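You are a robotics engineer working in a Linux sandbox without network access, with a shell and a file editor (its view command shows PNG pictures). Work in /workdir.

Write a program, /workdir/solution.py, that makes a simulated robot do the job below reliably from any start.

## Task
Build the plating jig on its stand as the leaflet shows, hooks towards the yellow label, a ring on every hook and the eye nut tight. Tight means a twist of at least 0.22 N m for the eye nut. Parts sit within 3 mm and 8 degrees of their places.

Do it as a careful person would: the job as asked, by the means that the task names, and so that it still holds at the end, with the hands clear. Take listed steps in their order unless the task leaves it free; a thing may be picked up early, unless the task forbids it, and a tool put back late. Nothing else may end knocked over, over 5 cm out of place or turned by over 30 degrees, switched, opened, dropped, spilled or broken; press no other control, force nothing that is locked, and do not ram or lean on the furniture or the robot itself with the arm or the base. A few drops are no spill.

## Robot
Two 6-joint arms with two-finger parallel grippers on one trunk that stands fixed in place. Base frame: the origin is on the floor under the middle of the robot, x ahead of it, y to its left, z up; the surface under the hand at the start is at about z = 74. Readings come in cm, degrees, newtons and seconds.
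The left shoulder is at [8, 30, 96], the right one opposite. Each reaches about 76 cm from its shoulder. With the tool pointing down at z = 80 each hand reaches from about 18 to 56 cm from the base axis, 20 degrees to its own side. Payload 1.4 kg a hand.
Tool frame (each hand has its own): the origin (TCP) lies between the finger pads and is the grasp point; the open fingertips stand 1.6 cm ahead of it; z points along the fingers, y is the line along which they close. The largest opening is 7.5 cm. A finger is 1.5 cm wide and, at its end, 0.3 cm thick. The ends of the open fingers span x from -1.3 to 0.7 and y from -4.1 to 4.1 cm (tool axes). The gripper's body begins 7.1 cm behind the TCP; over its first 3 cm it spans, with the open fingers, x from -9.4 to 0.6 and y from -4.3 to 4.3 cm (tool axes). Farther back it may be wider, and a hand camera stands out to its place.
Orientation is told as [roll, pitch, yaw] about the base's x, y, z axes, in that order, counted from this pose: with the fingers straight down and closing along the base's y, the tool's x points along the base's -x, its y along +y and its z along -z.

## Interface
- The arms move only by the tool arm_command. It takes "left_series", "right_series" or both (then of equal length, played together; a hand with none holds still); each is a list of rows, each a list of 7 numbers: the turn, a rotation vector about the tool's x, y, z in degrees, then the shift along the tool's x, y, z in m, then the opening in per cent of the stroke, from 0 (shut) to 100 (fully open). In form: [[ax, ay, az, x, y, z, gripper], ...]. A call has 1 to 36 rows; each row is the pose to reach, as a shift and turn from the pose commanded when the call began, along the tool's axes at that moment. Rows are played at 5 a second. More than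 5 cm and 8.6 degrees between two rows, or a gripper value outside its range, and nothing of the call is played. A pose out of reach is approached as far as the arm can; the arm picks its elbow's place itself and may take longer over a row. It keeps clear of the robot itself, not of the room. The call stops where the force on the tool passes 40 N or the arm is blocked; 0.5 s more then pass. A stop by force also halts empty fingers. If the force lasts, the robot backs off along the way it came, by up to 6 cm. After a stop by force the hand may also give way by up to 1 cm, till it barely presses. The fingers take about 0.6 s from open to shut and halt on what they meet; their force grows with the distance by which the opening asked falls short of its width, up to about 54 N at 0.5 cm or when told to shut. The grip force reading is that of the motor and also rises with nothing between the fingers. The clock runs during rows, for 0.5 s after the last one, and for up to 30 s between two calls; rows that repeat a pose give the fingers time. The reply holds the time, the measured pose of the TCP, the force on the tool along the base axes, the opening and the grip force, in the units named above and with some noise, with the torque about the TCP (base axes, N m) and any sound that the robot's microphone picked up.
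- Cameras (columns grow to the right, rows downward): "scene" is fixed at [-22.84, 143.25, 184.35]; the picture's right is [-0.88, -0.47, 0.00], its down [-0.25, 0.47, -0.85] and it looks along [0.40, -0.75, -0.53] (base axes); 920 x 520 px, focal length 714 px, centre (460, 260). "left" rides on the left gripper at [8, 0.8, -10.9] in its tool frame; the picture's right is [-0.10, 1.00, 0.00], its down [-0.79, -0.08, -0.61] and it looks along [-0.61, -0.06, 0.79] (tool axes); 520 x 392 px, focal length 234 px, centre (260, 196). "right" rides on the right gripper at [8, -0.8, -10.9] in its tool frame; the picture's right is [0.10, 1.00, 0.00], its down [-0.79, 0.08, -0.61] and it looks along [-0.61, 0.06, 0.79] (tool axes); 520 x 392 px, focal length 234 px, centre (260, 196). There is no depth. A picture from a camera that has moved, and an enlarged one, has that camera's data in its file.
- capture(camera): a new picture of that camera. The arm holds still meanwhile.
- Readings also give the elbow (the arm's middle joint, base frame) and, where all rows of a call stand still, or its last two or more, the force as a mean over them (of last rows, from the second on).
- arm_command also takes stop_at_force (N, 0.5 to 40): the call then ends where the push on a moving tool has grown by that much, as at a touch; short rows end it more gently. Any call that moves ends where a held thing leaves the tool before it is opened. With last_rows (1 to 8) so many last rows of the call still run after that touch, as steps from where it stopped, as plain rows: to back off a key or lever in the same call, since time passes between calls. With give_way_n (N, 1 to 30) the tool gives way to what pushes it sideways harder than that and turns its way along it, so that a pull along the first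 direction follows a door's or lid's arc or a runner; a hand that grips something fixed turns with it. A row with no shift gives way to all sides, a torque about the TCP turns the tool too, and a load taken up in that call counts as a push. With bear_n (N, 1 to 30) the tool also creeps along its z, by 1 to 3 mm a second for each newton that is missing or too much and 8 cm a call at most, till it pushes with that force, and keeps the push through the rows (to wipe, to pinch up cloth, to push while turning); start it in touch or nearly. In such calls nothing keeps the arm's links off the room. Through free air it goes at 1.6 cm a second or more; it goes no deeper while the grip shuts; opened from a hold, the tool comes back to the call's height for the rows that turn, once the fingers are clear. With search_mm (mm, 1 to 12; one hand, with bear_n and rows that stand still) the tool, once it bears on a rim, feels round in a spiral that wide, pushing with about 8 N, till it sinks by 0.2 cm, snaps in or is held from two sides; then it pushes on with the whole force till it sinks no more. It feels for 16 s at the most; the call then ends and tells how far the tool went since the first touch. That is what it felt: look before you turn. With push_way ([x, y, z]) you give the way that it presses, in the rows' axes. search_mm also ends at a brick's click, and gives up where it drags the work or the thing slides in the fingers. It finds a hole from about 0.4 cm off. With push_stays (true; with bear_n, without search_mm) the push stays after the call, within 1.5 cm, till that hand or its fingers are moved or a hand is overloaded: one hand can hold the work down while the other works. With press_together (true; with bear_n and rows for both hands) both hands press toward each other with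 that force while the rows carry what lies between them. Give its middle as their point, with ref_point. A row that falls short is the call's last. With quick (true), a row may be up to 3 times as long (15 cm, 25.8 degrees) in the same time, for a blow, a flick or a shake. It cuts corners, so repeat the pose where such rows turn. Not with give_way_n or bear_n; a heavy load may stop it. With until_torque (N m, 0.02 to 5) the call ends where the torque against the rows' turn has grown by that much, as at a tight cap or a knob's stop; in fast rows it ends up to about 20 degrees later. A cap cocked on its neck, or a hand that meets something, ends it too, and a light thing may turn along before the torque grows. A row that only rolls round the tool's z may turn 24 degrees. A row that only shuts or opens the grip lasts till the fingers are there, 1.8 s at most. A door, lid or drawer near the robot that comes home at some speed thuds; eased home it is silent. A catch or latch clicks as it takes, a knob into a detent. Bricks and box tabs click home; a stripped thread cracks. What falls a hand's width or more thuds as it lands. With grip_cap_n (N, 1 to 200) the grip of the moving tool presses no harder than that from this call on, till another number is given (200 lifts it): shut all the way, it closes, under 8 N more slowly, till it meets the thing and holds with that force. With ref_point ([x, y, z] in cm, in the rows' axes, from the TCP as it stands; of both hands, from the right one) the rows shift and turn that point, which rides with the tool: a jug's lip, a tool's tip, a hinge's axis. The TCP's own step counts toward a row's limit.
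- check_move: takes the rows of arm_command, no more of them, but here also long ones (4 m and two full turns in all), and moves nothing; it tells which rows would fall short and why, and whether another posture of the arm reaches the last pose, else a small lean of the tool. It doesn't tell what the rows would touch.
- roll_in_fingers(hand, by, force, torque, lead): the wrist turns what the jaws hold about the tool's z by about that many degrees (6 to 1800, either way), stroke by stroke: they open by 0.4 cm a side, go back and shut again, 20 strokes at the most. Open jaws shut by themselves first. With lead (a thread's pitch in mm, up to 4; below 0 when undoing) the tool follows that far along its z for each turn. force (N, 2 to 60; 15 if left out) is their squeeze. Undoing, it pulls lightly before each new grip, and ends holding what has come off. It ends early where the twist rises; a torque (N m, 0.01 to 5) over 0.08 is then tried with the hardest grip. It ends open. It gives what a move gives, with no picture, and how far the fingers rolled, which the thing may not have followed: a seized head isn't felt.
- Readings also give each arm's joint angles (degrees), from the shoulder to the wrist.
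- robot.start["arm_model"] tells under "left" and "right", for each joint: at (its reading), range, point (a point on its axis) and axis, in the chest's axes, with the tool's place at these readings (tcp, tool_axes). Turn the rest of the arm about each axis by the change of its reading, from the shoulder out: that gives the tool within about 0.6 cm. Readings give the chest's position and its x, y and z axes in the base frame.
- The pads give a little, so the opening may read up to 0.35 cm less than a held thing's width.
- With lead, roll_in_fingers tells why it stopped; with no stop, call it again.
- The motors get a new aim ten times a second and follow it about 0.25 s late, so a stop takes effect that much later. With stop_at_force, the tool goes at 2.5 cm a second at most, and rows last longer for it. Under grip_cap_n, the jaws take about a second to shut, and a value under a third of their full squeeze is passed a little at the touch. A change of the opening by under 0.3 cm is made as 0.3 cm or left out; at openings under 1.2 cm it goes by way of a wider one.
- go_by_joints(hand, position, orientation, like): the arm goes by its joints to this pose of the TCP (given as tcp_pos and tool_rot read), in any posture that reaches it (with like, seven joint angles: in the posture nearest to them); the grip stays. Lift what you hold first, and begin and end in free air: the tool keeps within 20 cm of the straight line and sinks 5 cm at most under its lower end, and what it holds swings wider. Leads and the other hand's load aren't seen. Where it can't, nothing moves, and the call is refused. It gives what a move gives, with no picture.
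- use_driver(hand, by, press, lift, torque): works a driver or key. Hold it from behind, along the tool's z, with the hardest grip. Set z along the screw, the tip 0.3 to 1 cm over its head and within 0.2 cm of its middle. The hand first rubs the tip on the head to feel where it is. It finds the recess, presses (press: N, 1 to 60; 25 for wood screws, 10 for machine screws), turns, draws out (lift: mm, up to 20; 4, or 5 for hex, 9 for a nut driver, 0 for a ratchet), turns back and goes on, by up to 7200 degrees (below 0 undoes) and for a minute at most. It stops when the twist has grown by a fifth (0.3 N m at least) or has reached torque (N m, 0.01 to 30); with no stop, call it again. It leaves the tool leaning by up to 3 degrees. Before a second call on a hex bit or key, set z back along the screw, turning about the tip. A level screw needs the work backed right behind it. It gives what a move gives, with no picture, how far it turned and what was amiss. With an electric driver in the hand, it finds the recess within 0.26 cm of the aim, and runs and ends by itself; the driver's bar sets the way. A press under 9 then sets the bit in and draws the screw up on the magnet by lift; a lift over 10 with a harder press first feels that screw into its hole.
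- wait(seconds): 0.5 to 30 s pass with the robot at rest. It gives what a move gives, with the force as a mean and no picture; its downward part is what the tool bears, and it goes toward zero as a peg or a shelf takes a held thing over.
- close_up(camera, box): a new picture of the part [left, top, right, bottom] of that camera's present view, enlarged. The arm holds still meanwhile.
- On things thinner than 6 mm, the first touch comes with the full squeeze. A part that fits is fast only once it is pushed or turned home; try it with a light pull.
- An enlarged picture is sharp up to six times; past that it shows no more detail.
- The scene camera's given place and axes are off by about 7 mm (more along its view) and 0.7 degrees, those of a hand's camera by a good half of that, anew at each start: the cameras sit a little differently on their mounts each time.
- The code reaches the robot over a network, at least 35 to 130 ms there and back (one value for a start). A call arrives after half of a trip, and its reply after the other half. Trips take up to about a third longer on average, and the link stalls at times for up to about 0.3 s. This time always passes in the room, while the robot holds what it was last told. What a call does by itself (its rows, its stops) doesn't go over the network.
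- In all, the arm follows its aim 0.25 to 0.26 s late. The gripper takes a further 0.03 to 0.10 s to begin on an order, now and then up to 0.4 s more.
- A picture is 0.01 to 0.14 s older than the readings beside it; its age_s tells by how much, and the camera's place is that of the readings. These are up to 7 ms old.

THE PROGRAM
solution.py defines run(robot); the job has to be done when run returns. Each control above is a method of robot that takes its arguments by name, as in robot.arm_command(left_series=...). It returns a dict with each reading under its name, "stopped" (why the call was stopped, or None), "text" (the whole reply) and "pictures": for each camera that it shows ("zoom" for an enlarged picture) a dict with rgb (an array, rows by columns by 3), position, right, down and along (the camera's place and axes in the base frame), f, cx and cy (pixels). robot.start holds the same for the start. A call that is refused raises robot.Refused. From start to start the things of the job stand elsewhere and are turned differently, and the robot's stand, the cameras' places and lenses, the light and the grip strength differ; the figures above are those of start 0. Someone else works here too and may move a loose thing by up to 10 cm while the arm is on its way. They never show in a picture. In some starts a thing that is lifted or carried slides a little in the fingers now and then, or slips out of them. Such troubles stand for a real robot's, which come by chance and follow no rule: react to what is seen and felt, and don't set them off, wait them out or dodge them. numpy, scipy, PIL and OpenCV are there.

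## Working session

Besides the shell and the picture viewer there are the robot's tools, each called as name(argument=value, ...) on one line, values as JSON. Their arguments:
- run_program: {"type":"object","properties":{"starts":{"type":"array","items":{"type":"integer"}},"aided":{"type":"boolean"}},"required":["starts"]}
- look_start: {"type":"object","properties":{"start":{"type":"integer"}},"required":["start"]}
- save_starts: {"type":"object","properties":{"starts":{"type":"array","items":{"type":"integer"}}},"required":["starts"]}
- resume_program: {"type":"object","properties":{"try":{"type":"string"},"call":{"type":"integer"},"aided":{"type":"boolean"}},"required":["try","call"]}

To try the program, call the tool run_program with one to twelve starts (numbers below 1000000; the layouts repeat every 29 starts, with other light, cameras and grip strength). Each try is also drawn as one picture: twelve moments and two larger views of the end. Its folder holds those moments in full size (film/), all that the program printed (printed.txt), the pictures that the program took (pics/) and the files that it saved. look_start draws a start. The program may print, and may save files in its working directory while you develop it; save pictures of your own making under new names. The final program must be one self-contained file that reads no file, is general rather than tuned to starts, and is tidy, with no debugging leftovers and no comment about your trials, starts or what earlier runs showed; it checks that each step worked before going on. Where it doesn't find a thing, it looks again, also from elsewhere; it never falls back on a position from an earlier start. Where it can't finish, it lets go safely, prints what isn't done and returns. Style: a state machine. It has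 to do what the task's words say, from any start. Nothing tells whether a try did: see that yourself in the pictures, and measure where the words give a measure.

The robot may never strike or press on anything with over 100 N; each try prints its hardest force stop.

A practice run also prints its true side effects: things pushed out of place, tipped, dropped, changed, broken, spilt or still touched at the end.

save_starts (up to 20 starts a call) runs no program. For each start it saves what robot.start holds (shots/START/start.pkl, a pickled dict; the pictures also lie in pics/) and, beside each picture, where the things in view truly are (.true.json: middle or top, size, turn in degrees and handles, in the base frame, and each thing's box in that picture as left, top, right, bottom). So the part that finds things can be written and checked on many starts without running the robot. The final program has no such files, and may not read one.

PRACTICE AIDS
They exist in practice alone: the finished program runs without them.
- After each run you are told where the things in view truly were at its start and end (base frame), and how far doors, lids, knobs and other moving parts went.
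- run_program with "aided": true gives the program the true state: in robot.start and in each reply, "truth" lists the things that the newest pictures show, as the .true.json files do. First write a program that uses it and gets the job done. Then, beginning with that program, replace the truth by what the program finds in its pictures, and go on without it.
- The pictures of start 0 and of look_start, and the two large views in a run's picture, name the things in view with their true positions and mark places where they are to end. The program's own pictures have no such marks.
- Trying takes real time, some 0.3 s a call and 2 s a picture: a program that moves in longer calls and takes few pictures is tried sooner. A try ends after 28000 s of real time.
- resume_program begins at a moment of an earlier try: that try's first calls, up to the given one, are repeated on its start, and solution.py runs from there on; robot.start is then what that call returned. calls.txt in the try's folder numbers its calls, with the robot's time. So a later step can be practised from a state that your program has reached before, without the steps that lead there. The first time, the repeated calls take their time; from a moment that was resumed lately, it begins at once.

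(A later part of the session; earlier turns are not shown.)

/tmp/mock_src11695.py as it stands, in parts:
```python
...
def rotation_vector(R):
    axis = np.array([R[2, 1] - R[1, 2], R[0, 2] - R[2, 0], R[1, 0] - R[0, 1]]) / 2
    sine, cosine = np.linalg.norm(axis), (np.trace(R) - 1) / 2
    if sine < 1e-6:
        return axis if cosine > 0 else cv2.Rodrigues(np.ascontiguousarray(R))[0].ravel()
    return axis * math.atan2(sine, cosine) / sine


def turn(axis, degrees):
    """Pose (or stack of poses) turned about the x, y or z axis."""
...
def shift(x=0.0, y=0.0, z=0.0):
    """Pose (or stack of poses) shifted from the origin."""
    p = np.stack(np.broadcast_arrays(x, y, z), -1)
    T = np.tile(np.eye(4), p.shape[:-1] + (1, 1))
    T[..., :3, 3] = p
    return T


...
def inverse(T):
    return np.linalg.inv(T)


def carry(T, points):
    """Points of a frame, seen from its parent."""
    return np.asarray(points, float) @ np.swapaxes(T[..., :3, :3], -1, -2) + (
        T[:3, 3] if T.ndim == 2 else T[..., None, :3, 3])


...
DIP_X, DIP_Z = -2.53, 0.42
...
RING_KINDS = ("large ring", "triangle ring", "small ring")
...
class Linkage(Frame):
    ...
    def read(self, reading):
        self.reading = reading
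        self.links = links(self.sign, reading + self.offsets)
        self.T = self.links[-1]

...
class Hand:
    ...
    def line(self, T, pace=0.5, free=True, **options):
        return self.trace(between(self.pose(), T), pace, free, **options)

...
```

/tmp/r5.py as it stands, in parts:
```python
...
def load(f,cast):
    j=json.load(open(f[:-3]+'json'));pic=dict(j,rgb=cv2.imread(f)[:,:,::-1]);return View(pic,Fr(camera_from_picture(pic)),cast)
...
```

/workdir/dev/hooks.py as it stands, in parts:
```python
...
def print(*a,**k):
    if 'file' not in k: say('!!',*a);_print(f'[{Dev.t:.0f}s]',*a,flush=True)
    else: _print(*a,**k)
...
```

run_program(starts=[142,143,144,145,146,147,148,149,150,151,152,153], aided=true)

```text
start 142: the program ran to its end; ended at 1348 s after 681 calls; force stops 0; side effects: none; picture: runs/024_start142/film.png
truly, at the start (base frame, cm): spacer tube middle [35.4, 17.9, 77.0], turned -103.0 degrees; hook bar middle [30.8, 60.6, 74.8], turned -105.0 degrees; large ring middle [36.4, 1.3, 77.4], turned -90.0 degrees; large ring middle [40.2, 1.3, 77.4], turned -90.0 degrees; large ring middle [44.4, 1.3, 77.4], turned -90.0 degrees; large ring middle [49.0, 1.3, 77.4], turned -90.0 degrees; spacer tube middle [47.8, 39.5, 77.0], turned -158.0 degrees; hook bar middle [69.9, 52.1, 74.8], turned 127.0 degrees; triangle ring middle [36.2, -6.5, 77.1], turned -90.0 degrees; triangle ring middle [40.4, -6.5, 77.1], turned -90.0 degrees; triangle ring middle [44.6, -6.5, 77.1], turned -90.0 degrees; triangle ring middle [48.8, -6.5, 77.1], turned -90.0 degrees; spacer tube middle [28.8, 19.8, 77.0], turned -93.0 degrees; hook bar middle [49.9, 56.4, 74.8], turned 112.0 degrees; small ring middle [36.0, -14.3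, 76.7], turned -90.0 degrees; small ring middle [40.2, -14.3, 76.7], turned -90.0 degrees
truly, at the end (base frame, cm): spacer tube middle [49.4, 23.5, 93.8], turned -27.0 degrees; hook bar middle [48.4, 23.5, 82.4], turned -91.0 degrees; large ring middle [46.8, 11.5, 80.1], turned -91.0 degrees; large ring middle [47.0, 35.5, 80.1], turned 91.0 degrees; large ring middle [46.9, 19.5, 80.2], turned -91.0 degrees; large ring middle [47.3, 27.4, 80.1], turned -91.0 degrees; spacer tube middle [49.5, 23.4, 78.6], turned -120.0 degrees; hook bar middle [48.3, 23.6, 97.6], turned -92.0 degrees; triangle ring middle [46.9, 35.5, 88.1], turned 89.0 degrees; triangle ring middle [47.2, 27.5, 88.1], turned -94.0 degrees; triangle ring middle [46.9, 19.5, 88.1], turned -82.0 degrees; triangle ring middle [47.0, 11.1, 87.5], turned -88.0 degrees; spacer tube middle [49.5, 23.5, 86.2], turned -19.0 degrees; hook bar middle [48.4, 23.5, 90.0], turned -91.0 degrees; small ring middle [47.0, 27.6, 96.0], turned 91.0 degrees; small ring middle [47.4, 35.6, 96.0], turned -92.0 degrees
[1348s] The jig is built.

start 143: the program ran to its end; ended at 1332 s after 693 calls; force stops 0; side effects: none; picture: runs/024_start143/film.png
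truly, at the start (base frame, cm): spacer tube middle [65.1, 30.2, 77.0], turned -113.0 degrees; hook bar middle [33.6, 41.2, 74.8], turned -106.0 degrees; large ring middle [41.4, -3.7, 77.4], turned -90.0 degrees; large ring middle [45.2, -3.7, 77.4], turned -90.0 degrees; large ring middle [49.4, -3.7, 77.4], turned -90.0 degrees; large ring middle [54.0, -3.7, 77.4], turned -90.0 degrees; spacer tube middle [42.2, 2.2, 77.0], turned -11.0 degrees; hook bar middle [44.6, 42.9, 74.8], turned -88.0 degrees; triangle ring middle [41.2, -11.5, 77.1], turned -90.0 degrees; triangle ring middle [45.4, -11.5, 77.1], turned -90.0 degrees; triangle ring middle [49.6, -11.5, 77.1], turned -90.0 degrees; triangle ring middle [53.8, -11.5, 77.1], turned -90.0 degrees; spacer tube middle [46.1, 14.2, 77.0], turned -136.0 degrees; hook bar middle [61.9, 56.9, 74.8], turned -134.0 degrees; small ring middle [41.0, -19.3, 76.7], turned -90.0 degrees; small ring middle [45.2, -19.3, 76.7], turned -90.0 degrees
truly, at the end (base frame, cm): spacer tube middle [54.6, 18.5, 93.8], turned -66.0 degrees; hook bar middle [53.4, 18.5, 90.0], turned -91.0 degrees; large ring middle [52.3, 30.5, 80.2], turned 89.0 degrees; large ring middle [52.1, 22.6, 80.1], turned -91.0 degrees; large ring middle [51.7, 6.5, 80.2], turned -91.0 degrees; large ring middle [51.6, 14.5, 80.2], turned -90.0 degrees; spacer tube middle [54.4, 18.5, 78.6], turned 67.0 degrees; hook bar middle [53.3, 18.5, 82.4], turned -91.0 degrees; triangle ring middle [52.1, 22.2, 87.5], turned 95.0 degrees; triangle ring middle [51.8, 6.1, 87.5], turned 89.0 degrees; triangle ring middle [52.2, 30.2, 87.5], turned 95.0 degrees; triangle ring middle [51.8, 14.6, 88.1], turned -85.0 degrees; spacer tube middle [54.5, 18.4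, 86.2], turned -73.0 degrees; hook bar middle [53.4, 18.5, 97.6], turned -91.0 degrees; small ring middle [52.3, 30.5, 95.9], turned -92.0 degrees; small ring middle [52.0, 22.5, 96.0], turned -93.0 degrees
[811s] reach: the small ring is not as it was seen
[1006s] thread: the washer does not go down the post
[1049s] thread: the nut does not show over the stud
[1052s] thread: the nut does not show over the stud
[1056s] thread: the nut does not show over the stud
[1059s] thread: the nut does not show over the stud
[1331s] The jig is built.

start 144: the program ran to its end; ended at 1399 s after 708 calls; force stops 0; side effects: none; picture: runs/024_start144/film.png
truly, at the start (base frame, cm): spacer tube middle [39.6, 34.4, 77.0], turned 10.0 degrees; hook bar middle [31.0, 76.5, 74.8], turned -62.0 degrees; large ring middle [36.4, 21.3, 77.4], turned -90.0 degrees; large ring middle [40.2, 21.3, 77.4], turned -90.0 degrees; large ring middle [44.4, 21.3, 77.4], turned -90.0 degrees; large ring middle [49.0, 21.3, 77.4], turned -90.0 degrees; spacer tube middle [28.7, 15.3, 77.0], turned 37.0 degrees; hook bar middle [47.5, 82.7, 74.8], turned -88.0 degrees; triangle ring middle [36.2, 13.5, 77.1], turned -90.0 degrees; triangle ring middle [40.4, 13.5, 77.1], turned -90.0 degrees; triangle ring middle [44.6, 13.5, 77.1], turned -90.0 degrees; triangle ring middle [48.8, 13.5, 77.1], turned -90.0 degrees; spacer tube middle [58.9, 45.3, 77.0], turned -141.0 degrees; hook bar middle [66.2, 71.5, 74.8], turned 45.0 degrees; small ring middle [36.0, 5.7, 76.7], turned -90.0 degrees; small ring middle [40.2, 5.7, 76.7], turned -90.0 degrees
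truly, at the end (base frame, cm): spacer tube middle [49.5, 43.5, 86.2], turned -36.0 degrees; hook bar middle [48.3, 43.6, 82.4], turned -91.0 degrees; large ring middle [46.9, 39.6, 80.2], turned -91.0 degrees; large ring middle [47.0, 47.5, 80.1], turned 92.0 degrees; large ring middle [47.3, 55.6, 80.1], turned -91.0 degrees; large ring middle [47.0, 31.6, 80.2], turned -90.0 degrees; spacer tube middle [49.5, 43.5, 93.8], turned 141.0 degrees; hook bar middle [48.4, 43.6, 90.0], turned -96.0 degrees; triangle ring middle [48.0, 55.8, 88.1], turned 82.0 degrees; triangle ring middle [45.6, 31.5, 87.5], turned 90.0 degrees; triangle ring middle [46.4, 39.8, 88.1], turned -94.0 degrees; triangle ring middle [47.4, 47.7, 88.1], turned 86.0 degrees; spacer tube middle [49.5, 43.5, 78.6], turned 147.0 degrees; hook bar middle [48.4, 43.6, 97.6], turned -91.0 degrees; small ring middle [47.3, 55.6, 95.9], turned 86.0 degrees; small ring middle [47.1, 47.6, 96.0], turned 92.0 degrees
[171s] reach: the bar is not as it was seen
[776s] reach: the small ring is not as it was seen
[780s] reach: the small ring is not as it was seen
[784s] reach: the small ring is not as it was seen
[871s] hang: the small ring did not go over its hook
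[1009s] hang: the small ring does not show before its hook
[1019s] hang: a pose is out of reach
[1019s] backing out: a pose is out of reach
[1399s] The jig is built.

start 145: the program ran to its end; ended at 1502 s after 760 calls; force stops 0; side effects: none; picture: runs/024_start145/film.png
truly, at the start (base frame, cm): spacer tube middle [46.6, 21.9, 77.0], turned 49.0 degrees; hook bar middle [36.0, 34.7, 74.8], turned -101.0 degrees; large ring middle [46.4, -13.7, 77.4], turned -90.0 degrees; large ring middle [50.2, -13.7, 77.4], turned -90.0 degrees; large ring middle [54.4, -13.7, 77.4], turned -90.0 degrees; large ring middle [59.0, -13.7, 77.4], turned -90.0 degrees; spacer tube middle [66.3, -5.4, 77.0], turned -152.0 degrees; hook bar middle [50.9, 41.0, 74.8], turned 101.0 degrees; triangle ring middle [46.2, -21.5, 77.1], turned -90.0 degrees; triangle ring middle [50.4, -21.5, 77.1], turned -90.0 degrees; triangle ring middle [54.6, -21.5, 77.1], turned -90.0 degrees; triangle ring middle [58.8, -21.5, 77.1], turned -90.0 degrees; spacer tube middle [41.3, -6.6, 77.0], turned 170.0 degrees; hook bar middle [71.5, 35.9, 74.8], turned -39.0 degrees; small ring middle [46.0, -29.3, 76.7], turned -90.0 degrees; small ring middle [50.2, -29.3, 76.7], turned -90.0 degrees
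truly, at the end (base frame, cm): spacer tube middle [59.5, 8.5, 93.8], turned 83.0 degrees; hook bar middle [58.4, 8.5, 82.4], turned -92.0 degrees; large ring middle [57.4, 20.5, 80.1], turned -92.0 degrees; large ring middle [57.0, 12.5, 80.2], turned -92.0 degrees; large ring middle [57.1, 4.5, 80.1], turned -92.0 degrees; large ring middle [56.6, -3.5, 80.2], turned -93.0 degrees; spacer tube middle [59.4, 8.5, 78.6], turned -142.0 degrees; hook bar middle [58.3, 8.5, 90.0], turned -92.0 degrees; triangle ring middle [57.4, 20.2, 87.5], turned 93.0 degrees; triangle ring middle [56.6, -3.8, 87.5], turned 92.0 degrees; triangle ring middle [57.1, 12.5, 88.1], turned -92.0 degrees; triangle ring middle [57.0, 4.6, 88.1], turned -92.0 degrees; spacer tube middle [59.5, 8.4, 86.2], turned -127.0 degrees; hook bar middle [58.3, 8.6, 97.6], turned -92.0 degrees; small ring middle [57.2, 20.6, 96.0], turned -88.0 degrees; small ring middle [56.8, 4.6, 96.0], turned -94.0 degrees
[1111s] thread: the nut does not go down the post
[1170s] thread: the nut does not go down the post
[1501s] The jig is built.

start 146: the program ran to its end; ended at 1324 s after 669 calls; force stops 0; side effects: none; picture: runs/024_start146/film.png
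truly, at the start (base frame, cm): spacer tube middle [43.3, 19.1, 77.0], turned -101.0 degrees; hook bar middle [34.9, 50.9, 74.8], turned -87.0 degrees; large ring middle [41.4, -3.7, 77.4], turned -90.0 degrees; large ring middle [45.2, -3.7, 77.4], turned -90.0 degrees; large ring middle [49.4, -3.7, 77.4], turned -90.0 degrees; large ring middle [54.0, -3.7, 77.4], turned -90.0 degrees; spacer tube middle [31.0, -3.7, 77.0], turned -154.0 degrees; hook bar middle [46.0, 59.0, 74.8], turned 90.0 degrees; triangle ring middle [41.2, -11.5, 77.1], turned -90.0 degrees; triangle ring middle [45.4, -11.5, 77.1], turned -90.0 degrees; triangle ring middle [49.6, -11.5, 77.1], turned -90.0 degrees; triangle ring middle [53.8, -11.5, 77.1], turned -90.0 degrees; spacer tube middle [30.2, 8.4, 77.0], turned -49.0 degrees; hook bar middle [64.9, 48.2, 74.8], turned -135.0 degrees; small ring middle [41.0, -19.3, 76.7], turned -90.0 degrees; small ring middle [45.2, -19.3, 76.7], turned -90.0 degrees
truly, at the end (base frame, cm): spacer tube middle [54.5, 18.5, 78.6], turned -38.0 degrees; hook bar middle [53.4, 18.6, 90.0], turned -91.0 degrees; large ring middle [51.9, 30.5, 80.2], turned 92.0 degrees; large ring middle [51.9, 22.5, 80.1], turned -90.0 degrees; large ring middle [52.0, 6.5, 80.1], turned -93.0 degrees; large ring middle [51.8, 14.6, 80.2], turned -91.0 degrees; spacer tube middle [54.4, 18.5, 93.8], turned -41.0 degrees; hook bar middle [53.4, 18.5, 97.6], turned -92.0 degrees; triangle ring middle [51.7, 6.1, 87.5], turned 95.0 degrees; triangle ring middle [52.4, 22.6, 88.1], turned -88.0 degrees; triangle ring middle [52.3, 30.3, 87.5], turned 88.0 degrees; triangle ring middle [51.9, 14.7, 88.1], turned -82.0 degrees; spacer tube middle [54.5, 18.4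, 86.2], turned 37.0 degrees; hook bar middle [53.4, 18.6, 82.4], turned -90.0 degrees; small ring middle [52.4, 30.5, 96.0], turned -95.0 degrees; small ring middle [52.2, 22.5, 96.0], turned 85.0 degrees
[161s] reach: the large ring is not as it was seen
[766s] reach: the small ring is not as it was seen
[788s] grasp: the fingers did not get round the small ring
[804s] reach: the small ring is not as it was seen
[1323s] The jig is built.

start 147: the program ran to its end; ended at 1414 s after 711 calls; force stops 0; side effects: none; picture: runs/024_start147/film.png
truly, at the start (base frame, cm): spacer tube middle [23.2, -1.0, 77.0], turned 88.0 degrees; hook bar middle [67.4, 42.9, 74.8], turned 78.0 degrees; large ring middle [36.4, -3.7, 77.4], turned -90.0 degrees; large ring middle [40.2, -3.7, 77.4], turned -90.0 degrees; large ring middle [44.4, -3.7, 77.4], turned -90.0 degrees; large ring middle [49.0, -3.7, 77.4], turned -90.0 degrees; spacer tube middle [34.1, 30.1, 77.0], turned -38.0 degrees; hook bar middle [40.5, 49.0, 74.8], turned 95.0 degrees; triangle ring middle [36.2, -11.5, 77.1], turned -90.0 degrees; triangle ring middle [40.4, -11.5, 77.1], turned -90.0 degrees; triangle ring middle [44.6, -11.5, 77.1], turned -90.0 degrees; triangle ring middle [48.8, -11.5, 77.1], turned -90.0 degrees; spacer tube middle [45.2, 4.5, 77.0], turned 48.0 degrees; hook bar middle [49.2, 42.5, 74.8], turned -86.0 degrees; small ring middle [36.0, -19.3, 76.7], turned -90.0 degrees; small ring middle [40.2, -19.3, 76.7], turned -90.0 degrees
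truly, at the end (base frame, cm): spacer tube middle [49.5, 18.6, 86.2], turned -161.0 degrees; hook bar middle [48.4, 18.6, 97.6], turned -92.0 degrees; large ring middle [47.5, 30.5, 80.1], turned 90.0 degrees; large ring middle [46.9, 22.6, 80.1], turned 89.0 degrees; large ring middle [46.5, 6.5, 80.1], turned -89.0 degrees; large ring middle [47.0, 14.5, 80.1], turned -92.0 degrees; spacer tube middle [49.5, 18.5, 93.8], turned -88.0 degrees; hook bar middle [48.4, 18.5, 90.0], turned -91.0 degrees; triangle ring middle [46.8, 6.1, 87.5], turned 95.0 degrees; triangle ring middle [47.0, 22.7, 88.1], turned -85.0 degrees; triangle ring middle [47.1, 30.1, 87.5], turned 79.0 degrees; triangle ring middle [46.8, 14.6, 88.1], turned -91.0 degrees; spacer tube middle [49.4, 18.5, 78.6], turned 113.0 degrees; hook bar middle [48.4, 18.5, 82.4], turned -91.0 degrees; small ring middle [47.5, 30.6, 95.9], turned -90.0 degrees; small ring middle [47.3, 22.6, 96.0], turned 83.0 degrees
[1132s] thread: the nut does not go down the post
[1413s] The jig is built.

start 148: the program ran to its end; ended at 1339 s after 710 calls; force stops 0; side effects: none; picture: runs/024_start148/film.png
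truly, at the start (base frame, cm): spacer tube middle [38.9, -3.3, 77.0], turned -166.0 degrees; hook bar middle [31.2, 43.8, 74.8], turned 73.0 degrees; large ring middle [41.4, -13.7, 77.4], turned -90.0 degrees; large ring middle [45.2, -13.7, 77.4], turned -90.0 degrees; large ring middle [49.4, -13.7, 77.4], turned -90.0 degrees; large ring middle [54.0, -13.7, 77.4], turned -90.0 degrees; spacer tube middle [38.1, 12.9, 77.0], turned 155.0 degrees; hook bar middle [43.7, 49.4, 74.8], turned -90.0 degrees; triangle ring middle [41.2, -21.5, 77.1], turned -90.0 degrees; triangle ring middle [45.4, -21.5, 77.1], turned -90.0 degrees; triangle ring middle [49.6, -21.5, 77.1], turned -90.0 degrees; triangle ring middle [53.8, -21.5, 77.1], turned -90.0 degrees; spacer tube middle [33.4, -17.4, 77.0], turned 158.0 degrees; hook bar middle [61.6, 27.5, 74.8], turned -35.0 degrees; small ring middle [41.0, -29.3, 76.7], turned -90.0 degrees; small ring middle [45.2, -29.3, 76.7], turned -90.0 degrees
truly, at the end (base frame, cm): spacer tube middle [54.4, 8.5, 86.2], turned -110.0 degrees; hook bar middle [53.4, 8.5, 90.0], turned -89.0 degrees; large ring middle [52.0, 20.5, 80.2], turned 91.0 degrees; large ring middle [51.7, -3.5, 80.2], turned -92.0 degrees; large ring middle [51.9, 12.5, 80.2], turned -90.0 degrees; large ring middle [51.9, 4.4, 80.1], turned -92.0 degrees; spacer tube middle [54.5, 8.5, 93.8], turned -153.0 degrees; hook bar middle [53.3, 8.5, 82.4], turned -91.0 degrees; triangle ring middle [52.2, -4.0, 87.5], turned 94.0 degrees; triangle ring middle [51.5, 20.7, 87.4], turned -90.0 degrees; triangle ring middle [51.9, 12.2, 87.5], turned -84.0 degrees; triangle ring middle [51.9, 4.4, 88.1], turned -91.0 degrees; spacer tube middle [54.5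, 8.4, 78.6], turned -147.0 degrees; hook bar middle [53.4, 8.5, 97.6], turned -91.0 degrees; small ring middle [52.2, 12.5, 96.0], turned -90.0 degrees; small ring middle [52.0, -3.5, 95.9], turned 89.0 degrees
[96s] lift: the bar slipped out
[1339s] The jig is built.

start 149: the program ran to its end; ended at 1425 s after 740 calls; force stops 0; side effects: none; picture: runs/024_start149/film.png
truly, at the start (base frame, cm): spacer tube middle [33.2, 16.4, 77.0], turned 15.0 degrees; hook bar middle [32.6, 34.6, 74.8], turned -93.0 degrees; large ring middle [41.4, -13.7, 77.4], turned -90.0 degrees; large ring middle [45.2, -13.7, 77.4], turned -90.0 degrees; large ring middle [49.4, -13.7, 77.4], turned -90.0 degrees; large ring middle [54.0, -13.7, 77.4], turned -90.0 degrees; spacer tube middle [27.0, -16.4, 77.0], turned -108.0 degrees; hook bar middle [42.5, 45.7, 74.8], turned 101.0 degrees; triangle ring middle [41.2, -21.5, 77.1], turned -90.0 degrees; triangle ring middle [45.4, -21.5, 77.1], turned -90.0 degrees; triangle ring middle [49.6, -21.5, 77.1], turned -90.0 degrees; triangle ring middle [53.8, -21.5, 77.1], turned -90.0 degrees; spacer tube middle [33.1, 0.9, 77.0], turned -20.0 degrees; hook bar middle [61.8, 27.4, 74.8], turned 108.0 degrees; small ring middle [41.0, -29.3, 76.7], turned -90.0 degrees; small ring middle [45.2, -29.3, 76.7], turned -90.0 degrees
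truly, at the end (base frame, cm): spacer tube middle [54.5, 8.5, 86.2], turned 87.0 degrees; hook bar middle [53.4, 8.5, 82.4], turned -91.0 degrees; large ring middle [52.0, 12.6, 80.1], turned -91.0 degrees; large ring middle [52.4, 20.5, 80.1], turned -92.0 degrees; large ring middle [51.9, -3.5, 80.2], turned -93.0 degrees; large ring middle [52.1, 4.6, 80.1], turned -91.0 degrees; spacer tube middle [54.5, 8.4, 78.6], turned -19.0 degrees; hook bar middle [53.4, 8.5, 90.0], turned -89.0 degrees; triangle ring middle [51.6, 20.1, 87.5], turned 91.0 degrees; triangle ring middle [52.1, -4.0, 87.5], turned 90.0 degrees; triangle ring middle [52.2, 12.2, 87.5], turned -87.0 degrees; triangle ring middle [52.0, 4.5, 88.1], turned -90.0 degrees; spacer tube middle [54.5, 8.5, 93.8], turned 49.0 degrees; hook bar middle [53.4, 8.6, 97.6], turned -95.0 degrees; small ring middle [52.4, 12.7, 95.9], turned -100.0 degrees; small ring middle [51.1, -3.3, 96.0], turned -91.0 degrees
[783s] grasp: the fingers did not get round the bar
[888s] reach: the small ring is not as it was seen
[1425s] The jig is built.

start 150: the program ran to its end; ended at 1451 s after 729 calls; force stops 0; side effects: none; picture: runs/024_start150/film.png
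truly, at the start (base frame, cm): spacer tube middle [28.2, 13.8, 77.0], turned -115.0 degrees; hook bar middle [30.4, 58.4, 74.8], turned 86.0 degrees; large ring middle [36.4, 1.3, 77.4], turned -90.0 degrees; large ring middle [40.2, 1.3, 77.4], turned -90.0 degrees; large ring middle [44.4, 1.3, 77.4], turned -90.0 degrees; large ring middle [49.0, 1.3, 77.4], turned -90.0 degrees; spacer tube middle [58.5, 14.6, 77.0], turned -152.0 degrees; hook bar middle [42.7, 55.5, 74.8], turned -94.0 degrees; triangle ring middle [36.2, -6.5, 77.1], turned -90.0 degrees; triangle ring middle [40.4, -6.5, 77.1], turned -90.0 degrees; triangle ring middle [44.6, -6.5, 77.1], turned -90.0 degrees; triangle ring middle [48.8, -6.5, 77.1], turned -90.0 degrees; spacer tube middle [57.0, 22.1, 77.0], turned -47.0 degrees; hook bar middle [70.6, 48.7, 74.8], turned 67.0 degrees; small ring middle [36.0, -14.3, 76.7], turned -90.0 degrees; small ring middle [40.2, -14.3, 76.7], turned -90.0 degrees
truly, at the end (base frame, cm): spacer tube middle [49.5, 23.5, 93.8], turned -19.0 degrees; hook bar middle [48.4, 23.6, 90.0], turned -91.0 degrees; large ring middle [47.1, 35.6, 80.1], turned 91.0 degrees; large ring middle [46.9, 27.5, 80.1], turned 89.0 degrees; large ring middle [47.0, 11.6, 80.1], turned -90.0 degrees; large ring middle [47.0, 19.6, 80.2], turned -91.0 degrees; spacer tube middle [49.5, 23.4, 78.6], turned -163.0 degrees; hook bar middle [48.3, 23.6, 82.4], turned -90.0 degrees; triangle ring middle [46.6, 11.1, 87.5], turned 94.0 degrees; triangle ring middle [47.1, 27.2, 87.5], turned 91.0 degrees; triangle ring middle [47.2, 35.6, 88.0], turned 91.0 degrees; triangle ring middle [47.1, 19.6, 88.1], turned -92.0 degrees; spacer tube middle [49.5, 23.5, 86.2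], turned -108.0 degrees; hook bar middle [48.4, 23.5, 97.6], turned -92.0 degrees; small ring middle [47.3, 27.6, 96.0], turned 91.0 degrees; small ring middle [46.6, 11.5, 96.0], turned 163.0 degrees
[371s] reach: the large ring is not as it was seen
[382s] grasp: the large ring is not between the fingers
[388s] reach: the large ring is not as it was seen
[1451s] The jig is built.

start 151: the program ran to its end; ended at 1303 s after 680 calls; force stops 0; side effects: none; picture: runs/024_start151/film.png
truly, at the start (base frame, cm): spacer tube middle [48.5, 26.7, 77.0], turned 66.0 degrees; hook bar middle [30.0, 37.5, 74.8], turned 90.0 degrees; large ring middle [41.4, -13.7, 77.4], turned -90.0 degrees; large ring middle [45.2, -13.7, 77.4], turned -90.0 degrees; large ring middle [49.4, -13.7, 77.4], turned -90.0 degrees; large ring middle [54.0, -13.7, 77.4], turned -90.0 degrees; hook bar middle [38.4, 31.6, 74.8], turned -93.0 degrees; triangle ring middle [41.2, -21.5, 77.1], turned -90.0 degrees; triangle ring middle [45.4, -21.5, 77.1], turned -90.0 degrees; triangle ring middle [49.6, -21.5, 77.1], turned -90.0 degrees; triangle ring middle [53.8, -21.5, 77.1], turned -90.0 degrees; spacer tube middle [44.4, 7.3, 77.0], turned 148.0 degrees; hook bar middle [67.1, 35.7, 74.8], turned 27.0 degrees; small ring middle [41.0, -29.3, 76.7], turned -90.0 degrees; small ring middle [45.2, -29.3, 76.7], turned -90.0 degrees; small ring middle [49.4, -29.3, 76.7], turned -90.0 degrees
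truly, at the end (base frame, cm): spacer tube middle [54.5, 8.5, 93.8], turned 86.0 degrees; hook bar middle [53.4, 8.6, 90.0], turned -97.0 degrees; large ring middle [52.0, 20.5, 80.2], turned 91.0 degrees; large ring middle [52.0, 12.5, 80.1], turned -90.0 degrees; large ring middle [51.9, -3.6, 80.1], turned -91.0 degrees; large ring middle [51.8, 4.5, 80.1], turned -91.0 degrees; spacer tube middle [54.5, 8.5, 78.6], turned -42.0 degrees; hook bar middle [53.3, 8.5, 82.4], turned -91.0 degrees; triangle ring middle [53.5, 20.7, 88.1], turned -96.0 degrees; triangle ring middle [52.5, 12.7, 88.1], turned -98.0 degrees; triangle ring middle [50.3, -3.5, 87.5], turned -87.0 degrees; triangle ring middle [51.6, 4.9, 88.1], turned -94.0 degrees; spacer tube middle [54.5, 8.5, 86.2], turned -134.0 degrees; hook bar middle [53.4, 8.6, 97.6], turned -94.0 degrees; small ring middle [52.8, 20.6, 96.0], turned -95.0 degrees; small ring middle [52.3, 12.7, 96.0], turned -97.0 degrees
[1302s] The jig is built.

start 152: the program ran to its end; ended at 1294 s after 662 calls; force stops 0; side effects: none; picture: runs/024_start152/film.png
truly, at the start (base frame, cm): spacer tube middle [35.3, 10.6, 77.0], turned 54.0 degrees; hook bar middle [38.4, 41.5, 74.8], turned -89.0 degrees; large ring middle [41.4, -8.7, 77.4], turned -90.0 degrees; large ring middle [45.2, -8.7, 77.4], turned -90.0 degrees; large ring middle [49.4, -8.7, 77.4], turned -90.0 degrees; large ring middle [54.0, -8.7, 77.4], turned -90.0 degrees; spacer tube middle [51.2, 27.2, 77.0], turned -81.0 degrees; hook bar middle [48.0, 43.6, 74.8], turned -83.0 degrees; triangle ring middle [41.2, -16.5, 77.1], turned -90.0 degrees; triangle ring middle [45.4, -16.5, 77.1], turned -90.0 degrees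; triangle ring middle [49.6, -16.5, 77.1], turned -90.0 degrees; triangle ring middle [53.8, -16.5, 77.1], turned -90.0 degrees; spacer tube middle [30.9, 38.6, 77.0], turned 176.0 degrees; hook bar middle [60.7, 44.5, 74.8], turned 82.0 degrees; small ring middle [41.0, -24.3, 76.7], turned -90.0 degrees; small ring middle [45.2, -24.3, 76.7], turned -90.0 degrees
truly, at the end (base frame, cm): spacer tube middle [54.5, 13.4, 86.2], turned 131.0 degrees; hook bar middle [53.3, 13.4, 90.0], turned -86.0 degrees; large ring middle [52.1, 25.5, 80.1], turned 75.0 degrees; large ring middle [51.7, 1.4, 80.1], turned -88.0 degrees; large ring middle [52.3, 17.5, 80.2], turned -91.0 degrees; large ring middle [52.1, 9.4, 80.1], turned -92.0 degrees; spacer tube middle [54.5, 13.4, 78.6], turned -94.0 degrees; hook bar middle [53.4, 13.5, 82.4], turned -91.0 degrees; triangle ring middle [51.7, 17.0, 87.5], turned 93.0 degrees; triangle ring middle [51.2, 25.6, 87.5], turned -89.0 degrees; triangle ring middle [52.7, 1.0, 87.5], turned -84.0 degrees; triangle ring middle [52.4, 9.3, 88.1], turned -90.0 degrees; spacer tube middle [54.5, 13.4, 93.8], turned 83.0 degrees; hook bar middle [53.4, 13.6, 97.6], turned -93.0 degrees; small ring middle [52.1, 17.6, 96.0], turned -93.0 degrees; small ring middle [51.5, 1.7, 95.9], turned -93.0 degrees
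[808s] reach: the small ring is not as it was seen
[1294s] The jig is built.

start 153: the program ran to its end; ended at 1324 s after 680 calls; force stops 0; side effects: none; picture: runs/024_start153/film.png
truly, at the start (base frame, cm): spacer tube middle [55.2, 8.5, 77.0], turned 57.0 degrees; hook bar middle [36.2, 44.3, 74.8], turned 107.0 degrees; large ring middle [41.4, -3.7, 77.4], turned -90.0 degrees; large ring middle [45.2, -3.7, 77.4], turned -90.0 degrees; large ring middle [49.4, -3.7, 77.4], turned -90.0 degrees; large ring middle [54.0, -3.7, 77.4], turned -90.0 degrees; spacer tube middle [40.1, 2.0, 77.0], turned 121.0 degrees; hook bar middle [56.5, 53.1, 74.8], turned 45.0 degrees; triangle ring middle [41.2, -11.5, 77.1], turned -90.0 degrees; triangle ring middle [45.4, -11.5, 77.1], turned -90.0 degrees; triangle ring middle [49.6, -11.5, 77.1], turned -90.0 degrees; triangle ring middle [53.8, -11.5, 77.1], turned -90.0 degrees; spacer tube middle [35.2, 18.3, 77.0], turned -73.0 degrees; hook bar middle [65.4, 33.9, 74.8], turned -11.0 degrees; small ring middle [41.0, -19.3, 76.7], turned -90.0 degrees; small ring middle [45.2, -19.3, 76.7], turned -90.0 degrees
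truly, at the end (base frame, cm): spacer tube middle [54.5, 18.6, 78.6], turned 102.0 degrees; hook bar middle [53.4, 18.5, 82.4], turned -91.0 degrees; large ring middle [52.2, 30.6, 80.1], turned 89.0 degrees; large ring middle [52.1, 14.5, 80.1], turned -92.0 degrees; large ring middle [52.2, 22.5, 80.1], turned -94.0 degrees; large ring middle [51.7, 6.6, 80.1], turned -92.0 degrees; spacer tube middle [54.5, 18.5, 86.2], turned 177.0 degrees; hook bar middle [53.4, 18.6, 90.0], turned -92.0 degrees; triangle ring middle [52.0, 22.2, 87.5], turned 88.0 degrees; triangle ring middle [52.5, 30.3, 87.5], turned 88.0 degrees; triangle ring middle [51.8, 14.6, 88.0], turned -95.0 degrees; triangle ring middle [51.6, 6.2, 87.5], turned -91.0 degrees; spacer tube middle [54.5, 18.5, 93.8], turned 4.0 degrees; hook bar middle [53.4, 18.6, 97.6], turned -93.0 degrees; small ring middle [52.6, 30.6, 96.0], turned -97.0 degrees; small ring middle [52.1, 22.7, 96.0], turned -93.0 degrees
[345s] reach: the large ring is not as it was seen
[833s] reach: the small ring is not as it was seen
[1323s] The jig is built.
```

```bash
cd /workdir; cat > /tmp/tr.py <<'E'
import sys,glob,pickle;args=sys.argv[1:];sys.argv=['x'];__name__='m'
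src=''.join(open(f).read() for f in sorted(glob.glob('/workdir/src/*.py')))
exec(compile(src,'s','exec'));np.set_printoptions(precision=2,suppress=True,linewidth=200)
for r in args:
    out,bel=pickle.load(open(r+'/truth.pkl','rb'));print(r)
    seen={}
    for cam,ts in out.items():
        ts=ts if isinstance(ts,list) else [t for v in ts.values() for t in v]
        for t in ts: seen[(t['name'],tuple(t['centre']))]=t
    st=[t for t in seen.values() if 'stand' in t['name']]
    for t in sorted(seen.values(),key=lambda t:(round(t['centre'][2]/4),t['centre'][1])):
        if t['centre'][2]>78: print('  ',{k:v for k,v in t.items() if k not in('box',)})
E
python /tmp/tr.py runs/024_start150 | cut -c1-260
```

```text
runs/024_start150
   {'name': 'large ring', 'centre': [47.0, 11.6, 80.1], 'size': [4.9, 0.5, 4.9], 'yaw': -90.0, 'tilt': 22, 'foot_top_z': [77.0, 83.3]}
   {'name': 'large ring', 'centre': [47.0, 19.6, 80.2], 'size': [4.9, 0.5, 4.9], 'yaw': -91.0, 'tilt': 8, 'foot_top_z': [77.4, 82.9]}
   {'name': 'spacer tube', 'centre': [49.5, 23.4, 78.6], 'size': [2.8, 2.7, 6.0], 'yaw': -163.0, 'tilt': 0, 'foot_top_z': [75.6, 81.6]}
   {'name': 'large ring', 'centre': [46.9, 27.5, 80.1], 'size': [4.9, 0.5, 4.9], 'yaw': 89.0, 'tilt': 64, 'foot_top_z': [76.9, 83.4]}
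   {'name': 'large ring', 'centre': [47.1, 35.6, 80.1], 'size': [4.9, 0.5, 4.9], 'yaw': 91.0, 'tilt': 39, 'foot_top_z': [76.7, 83.6]}
   {'name': 'hook bar', 'centre': [48.3, 23.6, 82.4], 'size': [26.0, 5.1, 1.6], 'yaw': -90.0, 'tilt': 0, 'foot_top_z': [81.6, 83.2]}
   {'name': 'triangle ring', 'centre': [46.6, 11.1, 87.5], 'size': [4.8, 0.4, 4.3], 'yaw': 94.0, 'tilt': 116, 'foot_top_z': [84.4, 90.6]}
   {'name': 'triangle ring', 'centre': [47.1, 19.6, 88.1], 'size': [4.8, 0.4, 4.3], 'yaw': -92.0, 'tilt': 0, 'foot_top_z': [85.9, 90.2]}
   {'name': 'spacer tube', 'centre': [49.5, 23.5, 86.2], 'size': [2.8, 2.7, 6.0], 'yaw': -108.0, 'tilt': 0, 'foot_top_z': [83.2, 89.2]}
   {'name': 'hook bar', 'centre': [48.4, 23.6, 90.0], 'size': [26.0, 5.1, 1.6], 'yaw': -91.0, 'tilt': 0, 'foot_top_z': [89.2, 90.8]}
   {'name': 'triangle ring', 'centre': [47.1, 27.2, 87.5], 'size': [4.8, 0.4, 4.3], 'yaw': 91.0, 'tilt': 118, 'foot_top_z': [84.3, 90.6]}
   {'name': 'triangle ring', 'centre': [47.2, 35.6, 88.0], 'size': [4.8, 0.4, 4.3], 'yaw': 91.0, 'tilt': 1, 'foot_top_z': [85.9, 90.2]}
   {'name': 'spacer tube', 'centre': [49.5, 23.5, 93.8], 'size': [2.8, 2.7, 6.0], 'yaw': -19.0, 'tilt': 0, 'foot_top_z': [90.8, 96.8]}
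   {'name': 'small ring', 'centre': [46.6, 11.5, 96.0], 'size': [3.5, 0.4, 3.5], 'yaw': 163.0, 'tilt': 90, 'foot_top_z': [94.2, 97.7]}
   {'name': 'hook bar', 'centre': [48.4, 23.5, 97.6], 'size': [26.0, 5.1, 1.6], 'yaw': -92.0, 'tilt': 0, 'foot_top_z': [96.8, 98.4]}
   {'name': 'small ring', 'centre': [47.3, 27.6, 96.0], 'size': [3.5, 0.4, 3.5], 'yaw': 91.0, 'tilt': 62, 'foot_top_z': [93.6, 98.3]}
```

View /workdir/runs/024_start150/film.png

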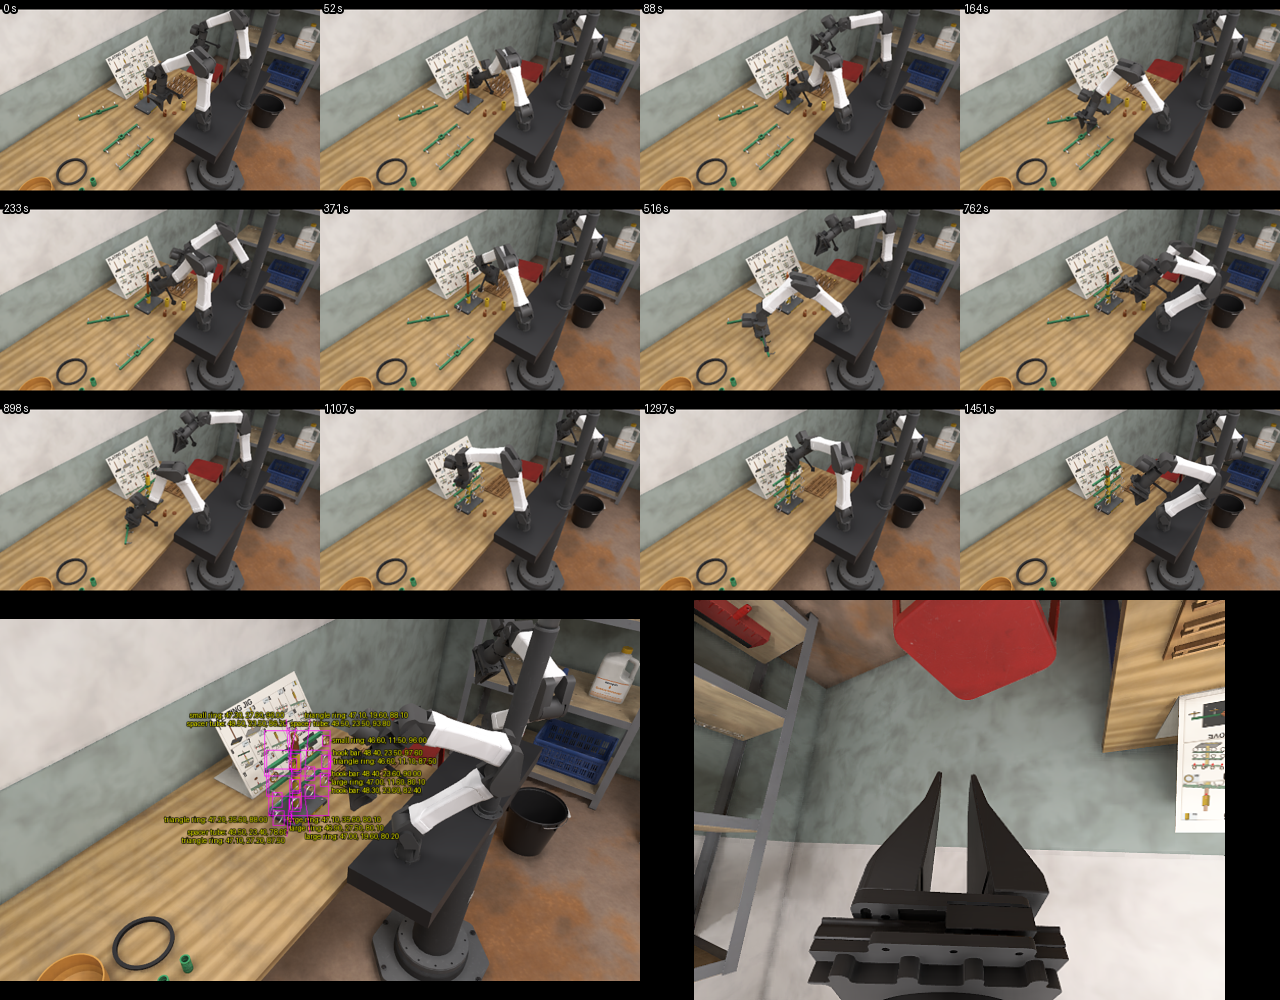

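```bash
cd /workdir; cat > /tmp/tr.py <<'E'
import sys,glob,pickle;args=sys.argv[1:];sys.argv=['x'];__name__='m'
src=''.join(open(f).read() for f in sorted(glob.glob('/workdir/src/*.py')))
exec(compile(src,'s','exec'));np.set_printoptions(precision=2,suppress=True,linewidth=200)
A=[]
for r in args:
    out,bel=pickle.load(open(r+'/truth.pkl','rb'))
    seen={}
    for cam,ts in out.items():
        for t in ts: seen[(t['name'],tuple(t['centre']))]=t
    bars=[t for t in seen.values() if t['name']=='hook bar'];line=[]
    S=[T for k,s,T,L,lost in bel if k=='stand'][0];s0=np.round((np.mean([t['centre'][:2] for t in seen.values() if 'tube' in t['name']],0)-[4.5,3.5])/5)*5+[4.5,3.5]
    for t in sorted(seen.values(),key=lambda t:(round(t['centre'][2]/4),t['centre'][1])):
        if 'ring' in t['name'] and t['centre'][2]>78:
            b=min(bars,key=lambda b:abs(b['centre'][2]-2-t['centre'][2]))
            B=shift(*s0,b['centre'][2]-0.8)@turn('z',b['yaw']+90);p=carry(inverse(B),t['centre'])
            k=min([x for x in bel if x[0]==t['name']],key=lambda x:np.linalg.norm(carry(inverse(S),x[2][:3,3])[:2]+s0-t['centre'][:2]))
            rv=np.degrees(rotation_vector(k[3][:3,:3]));yaw=(t['yaw']-b['yaw']+90)%180-90
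            A.append((RING_KINDS.index(t['name']),abs(p[1])>8,p[0]-DIP_X,k[3][0,3]-DIP_X,yaw,rv[2],t['tilt']))
            line.append(f"{t['name'][:2]}{p[1]:+.0f}: x{p[0]-DIP_X:+.2f}/{k[3][0,3]-DIP_X:+.2f} y{yaw:+.0f}/{rv[2]:+.0f} t{t['tilt']}")
    print(r[-8:],[b['yaw']+90 for b in sorted(bars,key=lambda b:b['centre'][2])]);[print('    ',' | '.join(line[i:i+4])) for i in range(0,len(line),4)]
A=np.array(A,float)
for k in range(3):
    for o in (0,1):
        a=A[(A[:,0]==k)&(A[:,1]==o)];print(RING_KINDS[k],'outer' if o else 'inner',len(a),'true x',a[:,2].mean().round(2),a[:,2].std().round(2),a[:,2].min().round(2),a[:,2].max().round(2),'belief',a[:,3].mean().round(2),a[:,3].std().round(2),'corr',np.corrcoef(a[:,2],a[:,3])[0,1].round(2))
E
python /tmp/tr.py runs/024_*
```

```text
start142 [-1.0, -1.0, -2.0]
     la-12: x+0.04/+0.05 y+0/+0 t45 | la-4: x+0.00/+0.12 y+0/-0 t55 | la+4: x+0.26/+0.27 y+0/+0 t19 | la+12: x-0.18/-0.07 y+2/+3 t61
     tr-12: x+0.25/+0.21 y+3/+3 t120 | tr-4: x+0.00/+0.19 y+9/+9 t2 | tr+4: x+0.16/+0.25 y-3/-7 t1 | tr+12: x-0.28/-0.01 y+0/-2 t1
     sm+4: x-0.11/-0.02 y+3/-0 t60 | sm+12: x+0.01/+0.01 y+0/+1 t57
start143 [-1.0, -1.0, -1.0]
     la-12: x-0.06/+0.09 y+0/-1 t29 | la-4: x-0.30/-0.04 y+1/+1 t14 | la+4: x+0.06/+0.19 y+0/-0 t25 | la+12: x+0.12/+0.11 y+0/+1 t52
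     tr-12: x+0.05/-0.10 y+0/-14 t115 | tr-4: x-0.10/-0.05 y+6/+6 t6 | tr+4: x+0.07/+0.12 y+6/+4 t118 | tr+12: x+0.03/+0.04 y+6/-8 t121
     sm+4: x-0.04/+0.04 y-2/-2 t16 | sm+12: x+0.12/+0.12 y-1/+1 t71
start144 [-1.0, -6.0, -1.0]
     la-12: x+0.24/+0.30 y+1/+0 t32 | la-4: x-0.00/+0.15 y+0/-1 t59 | la+4: x-0.04/+0.06 y+3/+2 t20 | la+12: x+0.12/+0.26 y+0/-1 t41
     tr-12: x-0.09/-0.01 y+6/-1 t122 | tr-4: x-0.17/+0.02 y+2/-1 t1 | tr+4: x+0.00/+0.05 y+2/+4 t3 | tr+12: x-0.25/-0.15 y-2/-3 t4
     sm+4: x+0.06/+0.01 y+3/+3 t29 | sm+12: x+0.12/+0.07 y-3/-1 t49
start145 [-2.0, -2.0, -2.0]
     la-12: x+0.05/+0.04 y-1/-1 t32 | la-4: x+0.27/+0.29 y+0/-1 t29 | la+4: x-0.11/+0.03 y+0/-0 t8 | la+12: x+0.01/+0.11 y+0/+1 t18
     tr-12: x+0.06/+0.26 y+4/+0 t118 | tr-4: x+0.17/+0.23 y+0/-1 t1 | tr+4: x-0.01/+0.09 y+0/+2 t3 | tr+12: x+0.02/-0.01 y+5/+4 t118
     sm-4: x-0.03/+0.02 y-2/-2 t61 | sm+12: x-0.19/-0.05 y+4/+3 t57
start146 [0.0, -1.0, -2.0]
     la-12: x+0.03/+0.15 y-3/-3 t45 | la-4: x-0.17/+0.06 y-1/-1 t32 | la+4: x-0.07/+0.06 y+0/-0 t17 | la+12: x-0.07/+0.05 y+2/+2 t61
     tr-12: x-0.05/-0.00 y+6/+2 t116 | tr-4: x-0.00/+0.19 y+9/+11 t6 | tr+4: x+0.36/+0.49 y+3/+4 t4 | tr+12: x+0.12/+0.06 y-1/-2 t122
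     sm+4: x+0.09/+0.11 y-3/+2 t58 | sm+12: x+0.01/+0.04 y-3/-1 t57
start147 [-1.0, -1.0, -2.0]
     la-12: x-0.26/-0.15 y+2/+2 t45 | la-4: x+0.10/+0.15 y-1/-1 t45 | la+4: x-0.14/-0.06 y+0/+0 t45 | la+12: x+0.32/+0.19 y+1/+2 t45
     tr-12: x+0.05/+0.01 y+6/-0 t117 | tr-4: x-0.10/+0.05 y+0/+1 t3 | tr+4: x-0.04/+0.16 y+6/+3 t5 | tr+12: x-0.07/+0.17 y-10/-3 t117
     sm+4: x+0.19/+0.21 y-5/-1 t61 | sm+12: x+0.11/+0.09 y+2/-1 t64
start148 [-1.0, 1.0, -1.0]
     la-12: x-0.06/+0.03 y-1/-1 t32 | la-4: x+0.00/+0.12 y-1/-1 t45 | la+4: x-0.14/+0.01 y+1/-0 t16 | la+12: x-0.18/-0.01 y+2/+2 t60
     tr-12: x+0.01/+0.17 y+3/+2 t114 | tr-4: x-0.14/-0.06 y-2/-6 t4 | tr+4: x-0.01/+0.13 y+5/+2 t120 | tr+12: x-0.26/-0.09 y-1/+2 t123
     sm-12: x+0.24/+0.17 y+0/-0 t64 | sm+4: x+0.16/+0.19 y+1/+1 t15
start149 [-1.0, 1.0, -5.0]
     la-12: x+0.14/+0.17 y-2/-2 t27 | la-4: x+0.20/+0.13 y+0/-0 t44 | la+4: x-0.04/+0.03 y+0/-0 t30 | la+12: x+0.22/+0.26 y-1/-1 t16
     tr-12: x-0.09/+0.09 y-1/-3 t116 | tr-4: x-0.04/-0.01 y-1/-2 t1 | tr+4: x+0.29/+0.31 y+2/+4 t121 | tr+12: x-0.17/-0.02 y+0/-1 t119
     sm-12: x+0.17/+0.08 y+4/+5 t76 | sm+4: x+0.07/+0.14 y-5/-5 t41
start150 [0.0, -1.0, -2.0]
     la-12: x+0.03/+0.15 y+0/-0 t22 | la-4: x+0.03/+0.23 y-1/-1 t8 | la+4: x-0.07/+0.06 y-1/-1 t64 | la+12: x+0.13/+0.12 y+1/+1 t39
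     tr-12: x-0.15/-0.11 y+5/+3 t116 | tr-4: x+0.20/+0.29 y-1/+0 t0 | tr+4: x+0.07/+0.09 y+2/-4 t118 | tr+12: x+0.02/+0.08 y+2/+1 t1
     sm-12: x+0.05/+0.05 y+75/-1 t90 | sm+4: x+0.19/+0.05 y+3/+2 t62
start151 [-1.0, -7.0, -4.0]
     la-12: x+0.14/+0.20 y+0/-0 t45 | la-4: x-0.10/-0.02 y+0/+0 t45 | la+4: x-0.04/+0.09 y+1/+0 t0 | la+12: x-0.18/-0.00 y+2/+2 t55
     tr-12: x-0.18/-0.14 y+10/+6 t119 | tr-4: x+0.09/+0.10 y+3/+2 t2 | tr+4: x+0.03/+0.19 y-1/+0 t2 | tr+12: x+0.05/+0.13 y+1/+5 t2
     sm+4: x+0.04/+0.14 y-3/-3 t52 | sm+12: x-0.01/+0.09 y-1/-0 t56
start152 [-1.0, 4.0, -3.0]
     la-12: x-0.06/-0.08 y+3/+2 t45 | la-4: x+0.20/+0.26 y-1/-1 t26 | la+4: x+0.26/+0.31 y+0/+0 t15 | la+12: x-0.08/+0.00 y-14/+1 t90
     tr-12: x-0.14/+0.00 y+2/+2 t119 | tr-4: x+0.14/+0.27 y-4/-1 t0 | tr+4: x-0.02/+0.10 y-1/-4 t120 | tr+12: x+0.08/+0.20 y-3/-6 t121
     sm-12: x+0.15/+0.03 y+0/-0 t71 | sm+4: x-0.08/+0.01 y+0/-0 t12
start153 [-1.0, -2.0, -3.0]
     la-12: x-0.06/+0.11 y-1/-0 t18 | la-4: x+0.20/+0.31 y-1/-1 t45 | la+4: x+0.16/+0.12 y-3/-3 t22 | la+12: x+0.02/-0.02 y+0/+1 t67
     tr-12: x+0.06/+0.12 y+1/-2 t118 | tr-4: x-0.03/+0.01 y-3/-1 t4 | tr+4: x-0.10/-0.02 y+0/-3 t118 | tr+12: x+0.12/+0.11 y+0/-2 t122
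     sm+4: x-0.09/+0.00 y+0/-0 t15 | sm+12: x-0.00/+0.01 y-4/-3 t53
large ring inner 24 true x 0.02 0.15 -0.3 0.27 belief 0.12 0.11 corr 0.89
large ring outer 24 true x 0.02 0.14 -0.26 0.32 belief 0.09 0.11 corr 0.84
triangle ring inner 24 true x 0.03 0.13 -0.17 0.36 belief 0.13 0.13 corr 0.9
triangle ring outer 24 true x -0.03 0.13 -0.28 0.25 belief 0.04 0.11 corr 0.68
small ring inner 12 true x 0.04 0.1 -0.11 0.19 belief 0.07 0.08 corr 0.75
small ring outer 12 true x 0.07 0.11 -0.19 0.24 belief 0.06 0.05 corr 0.81
```

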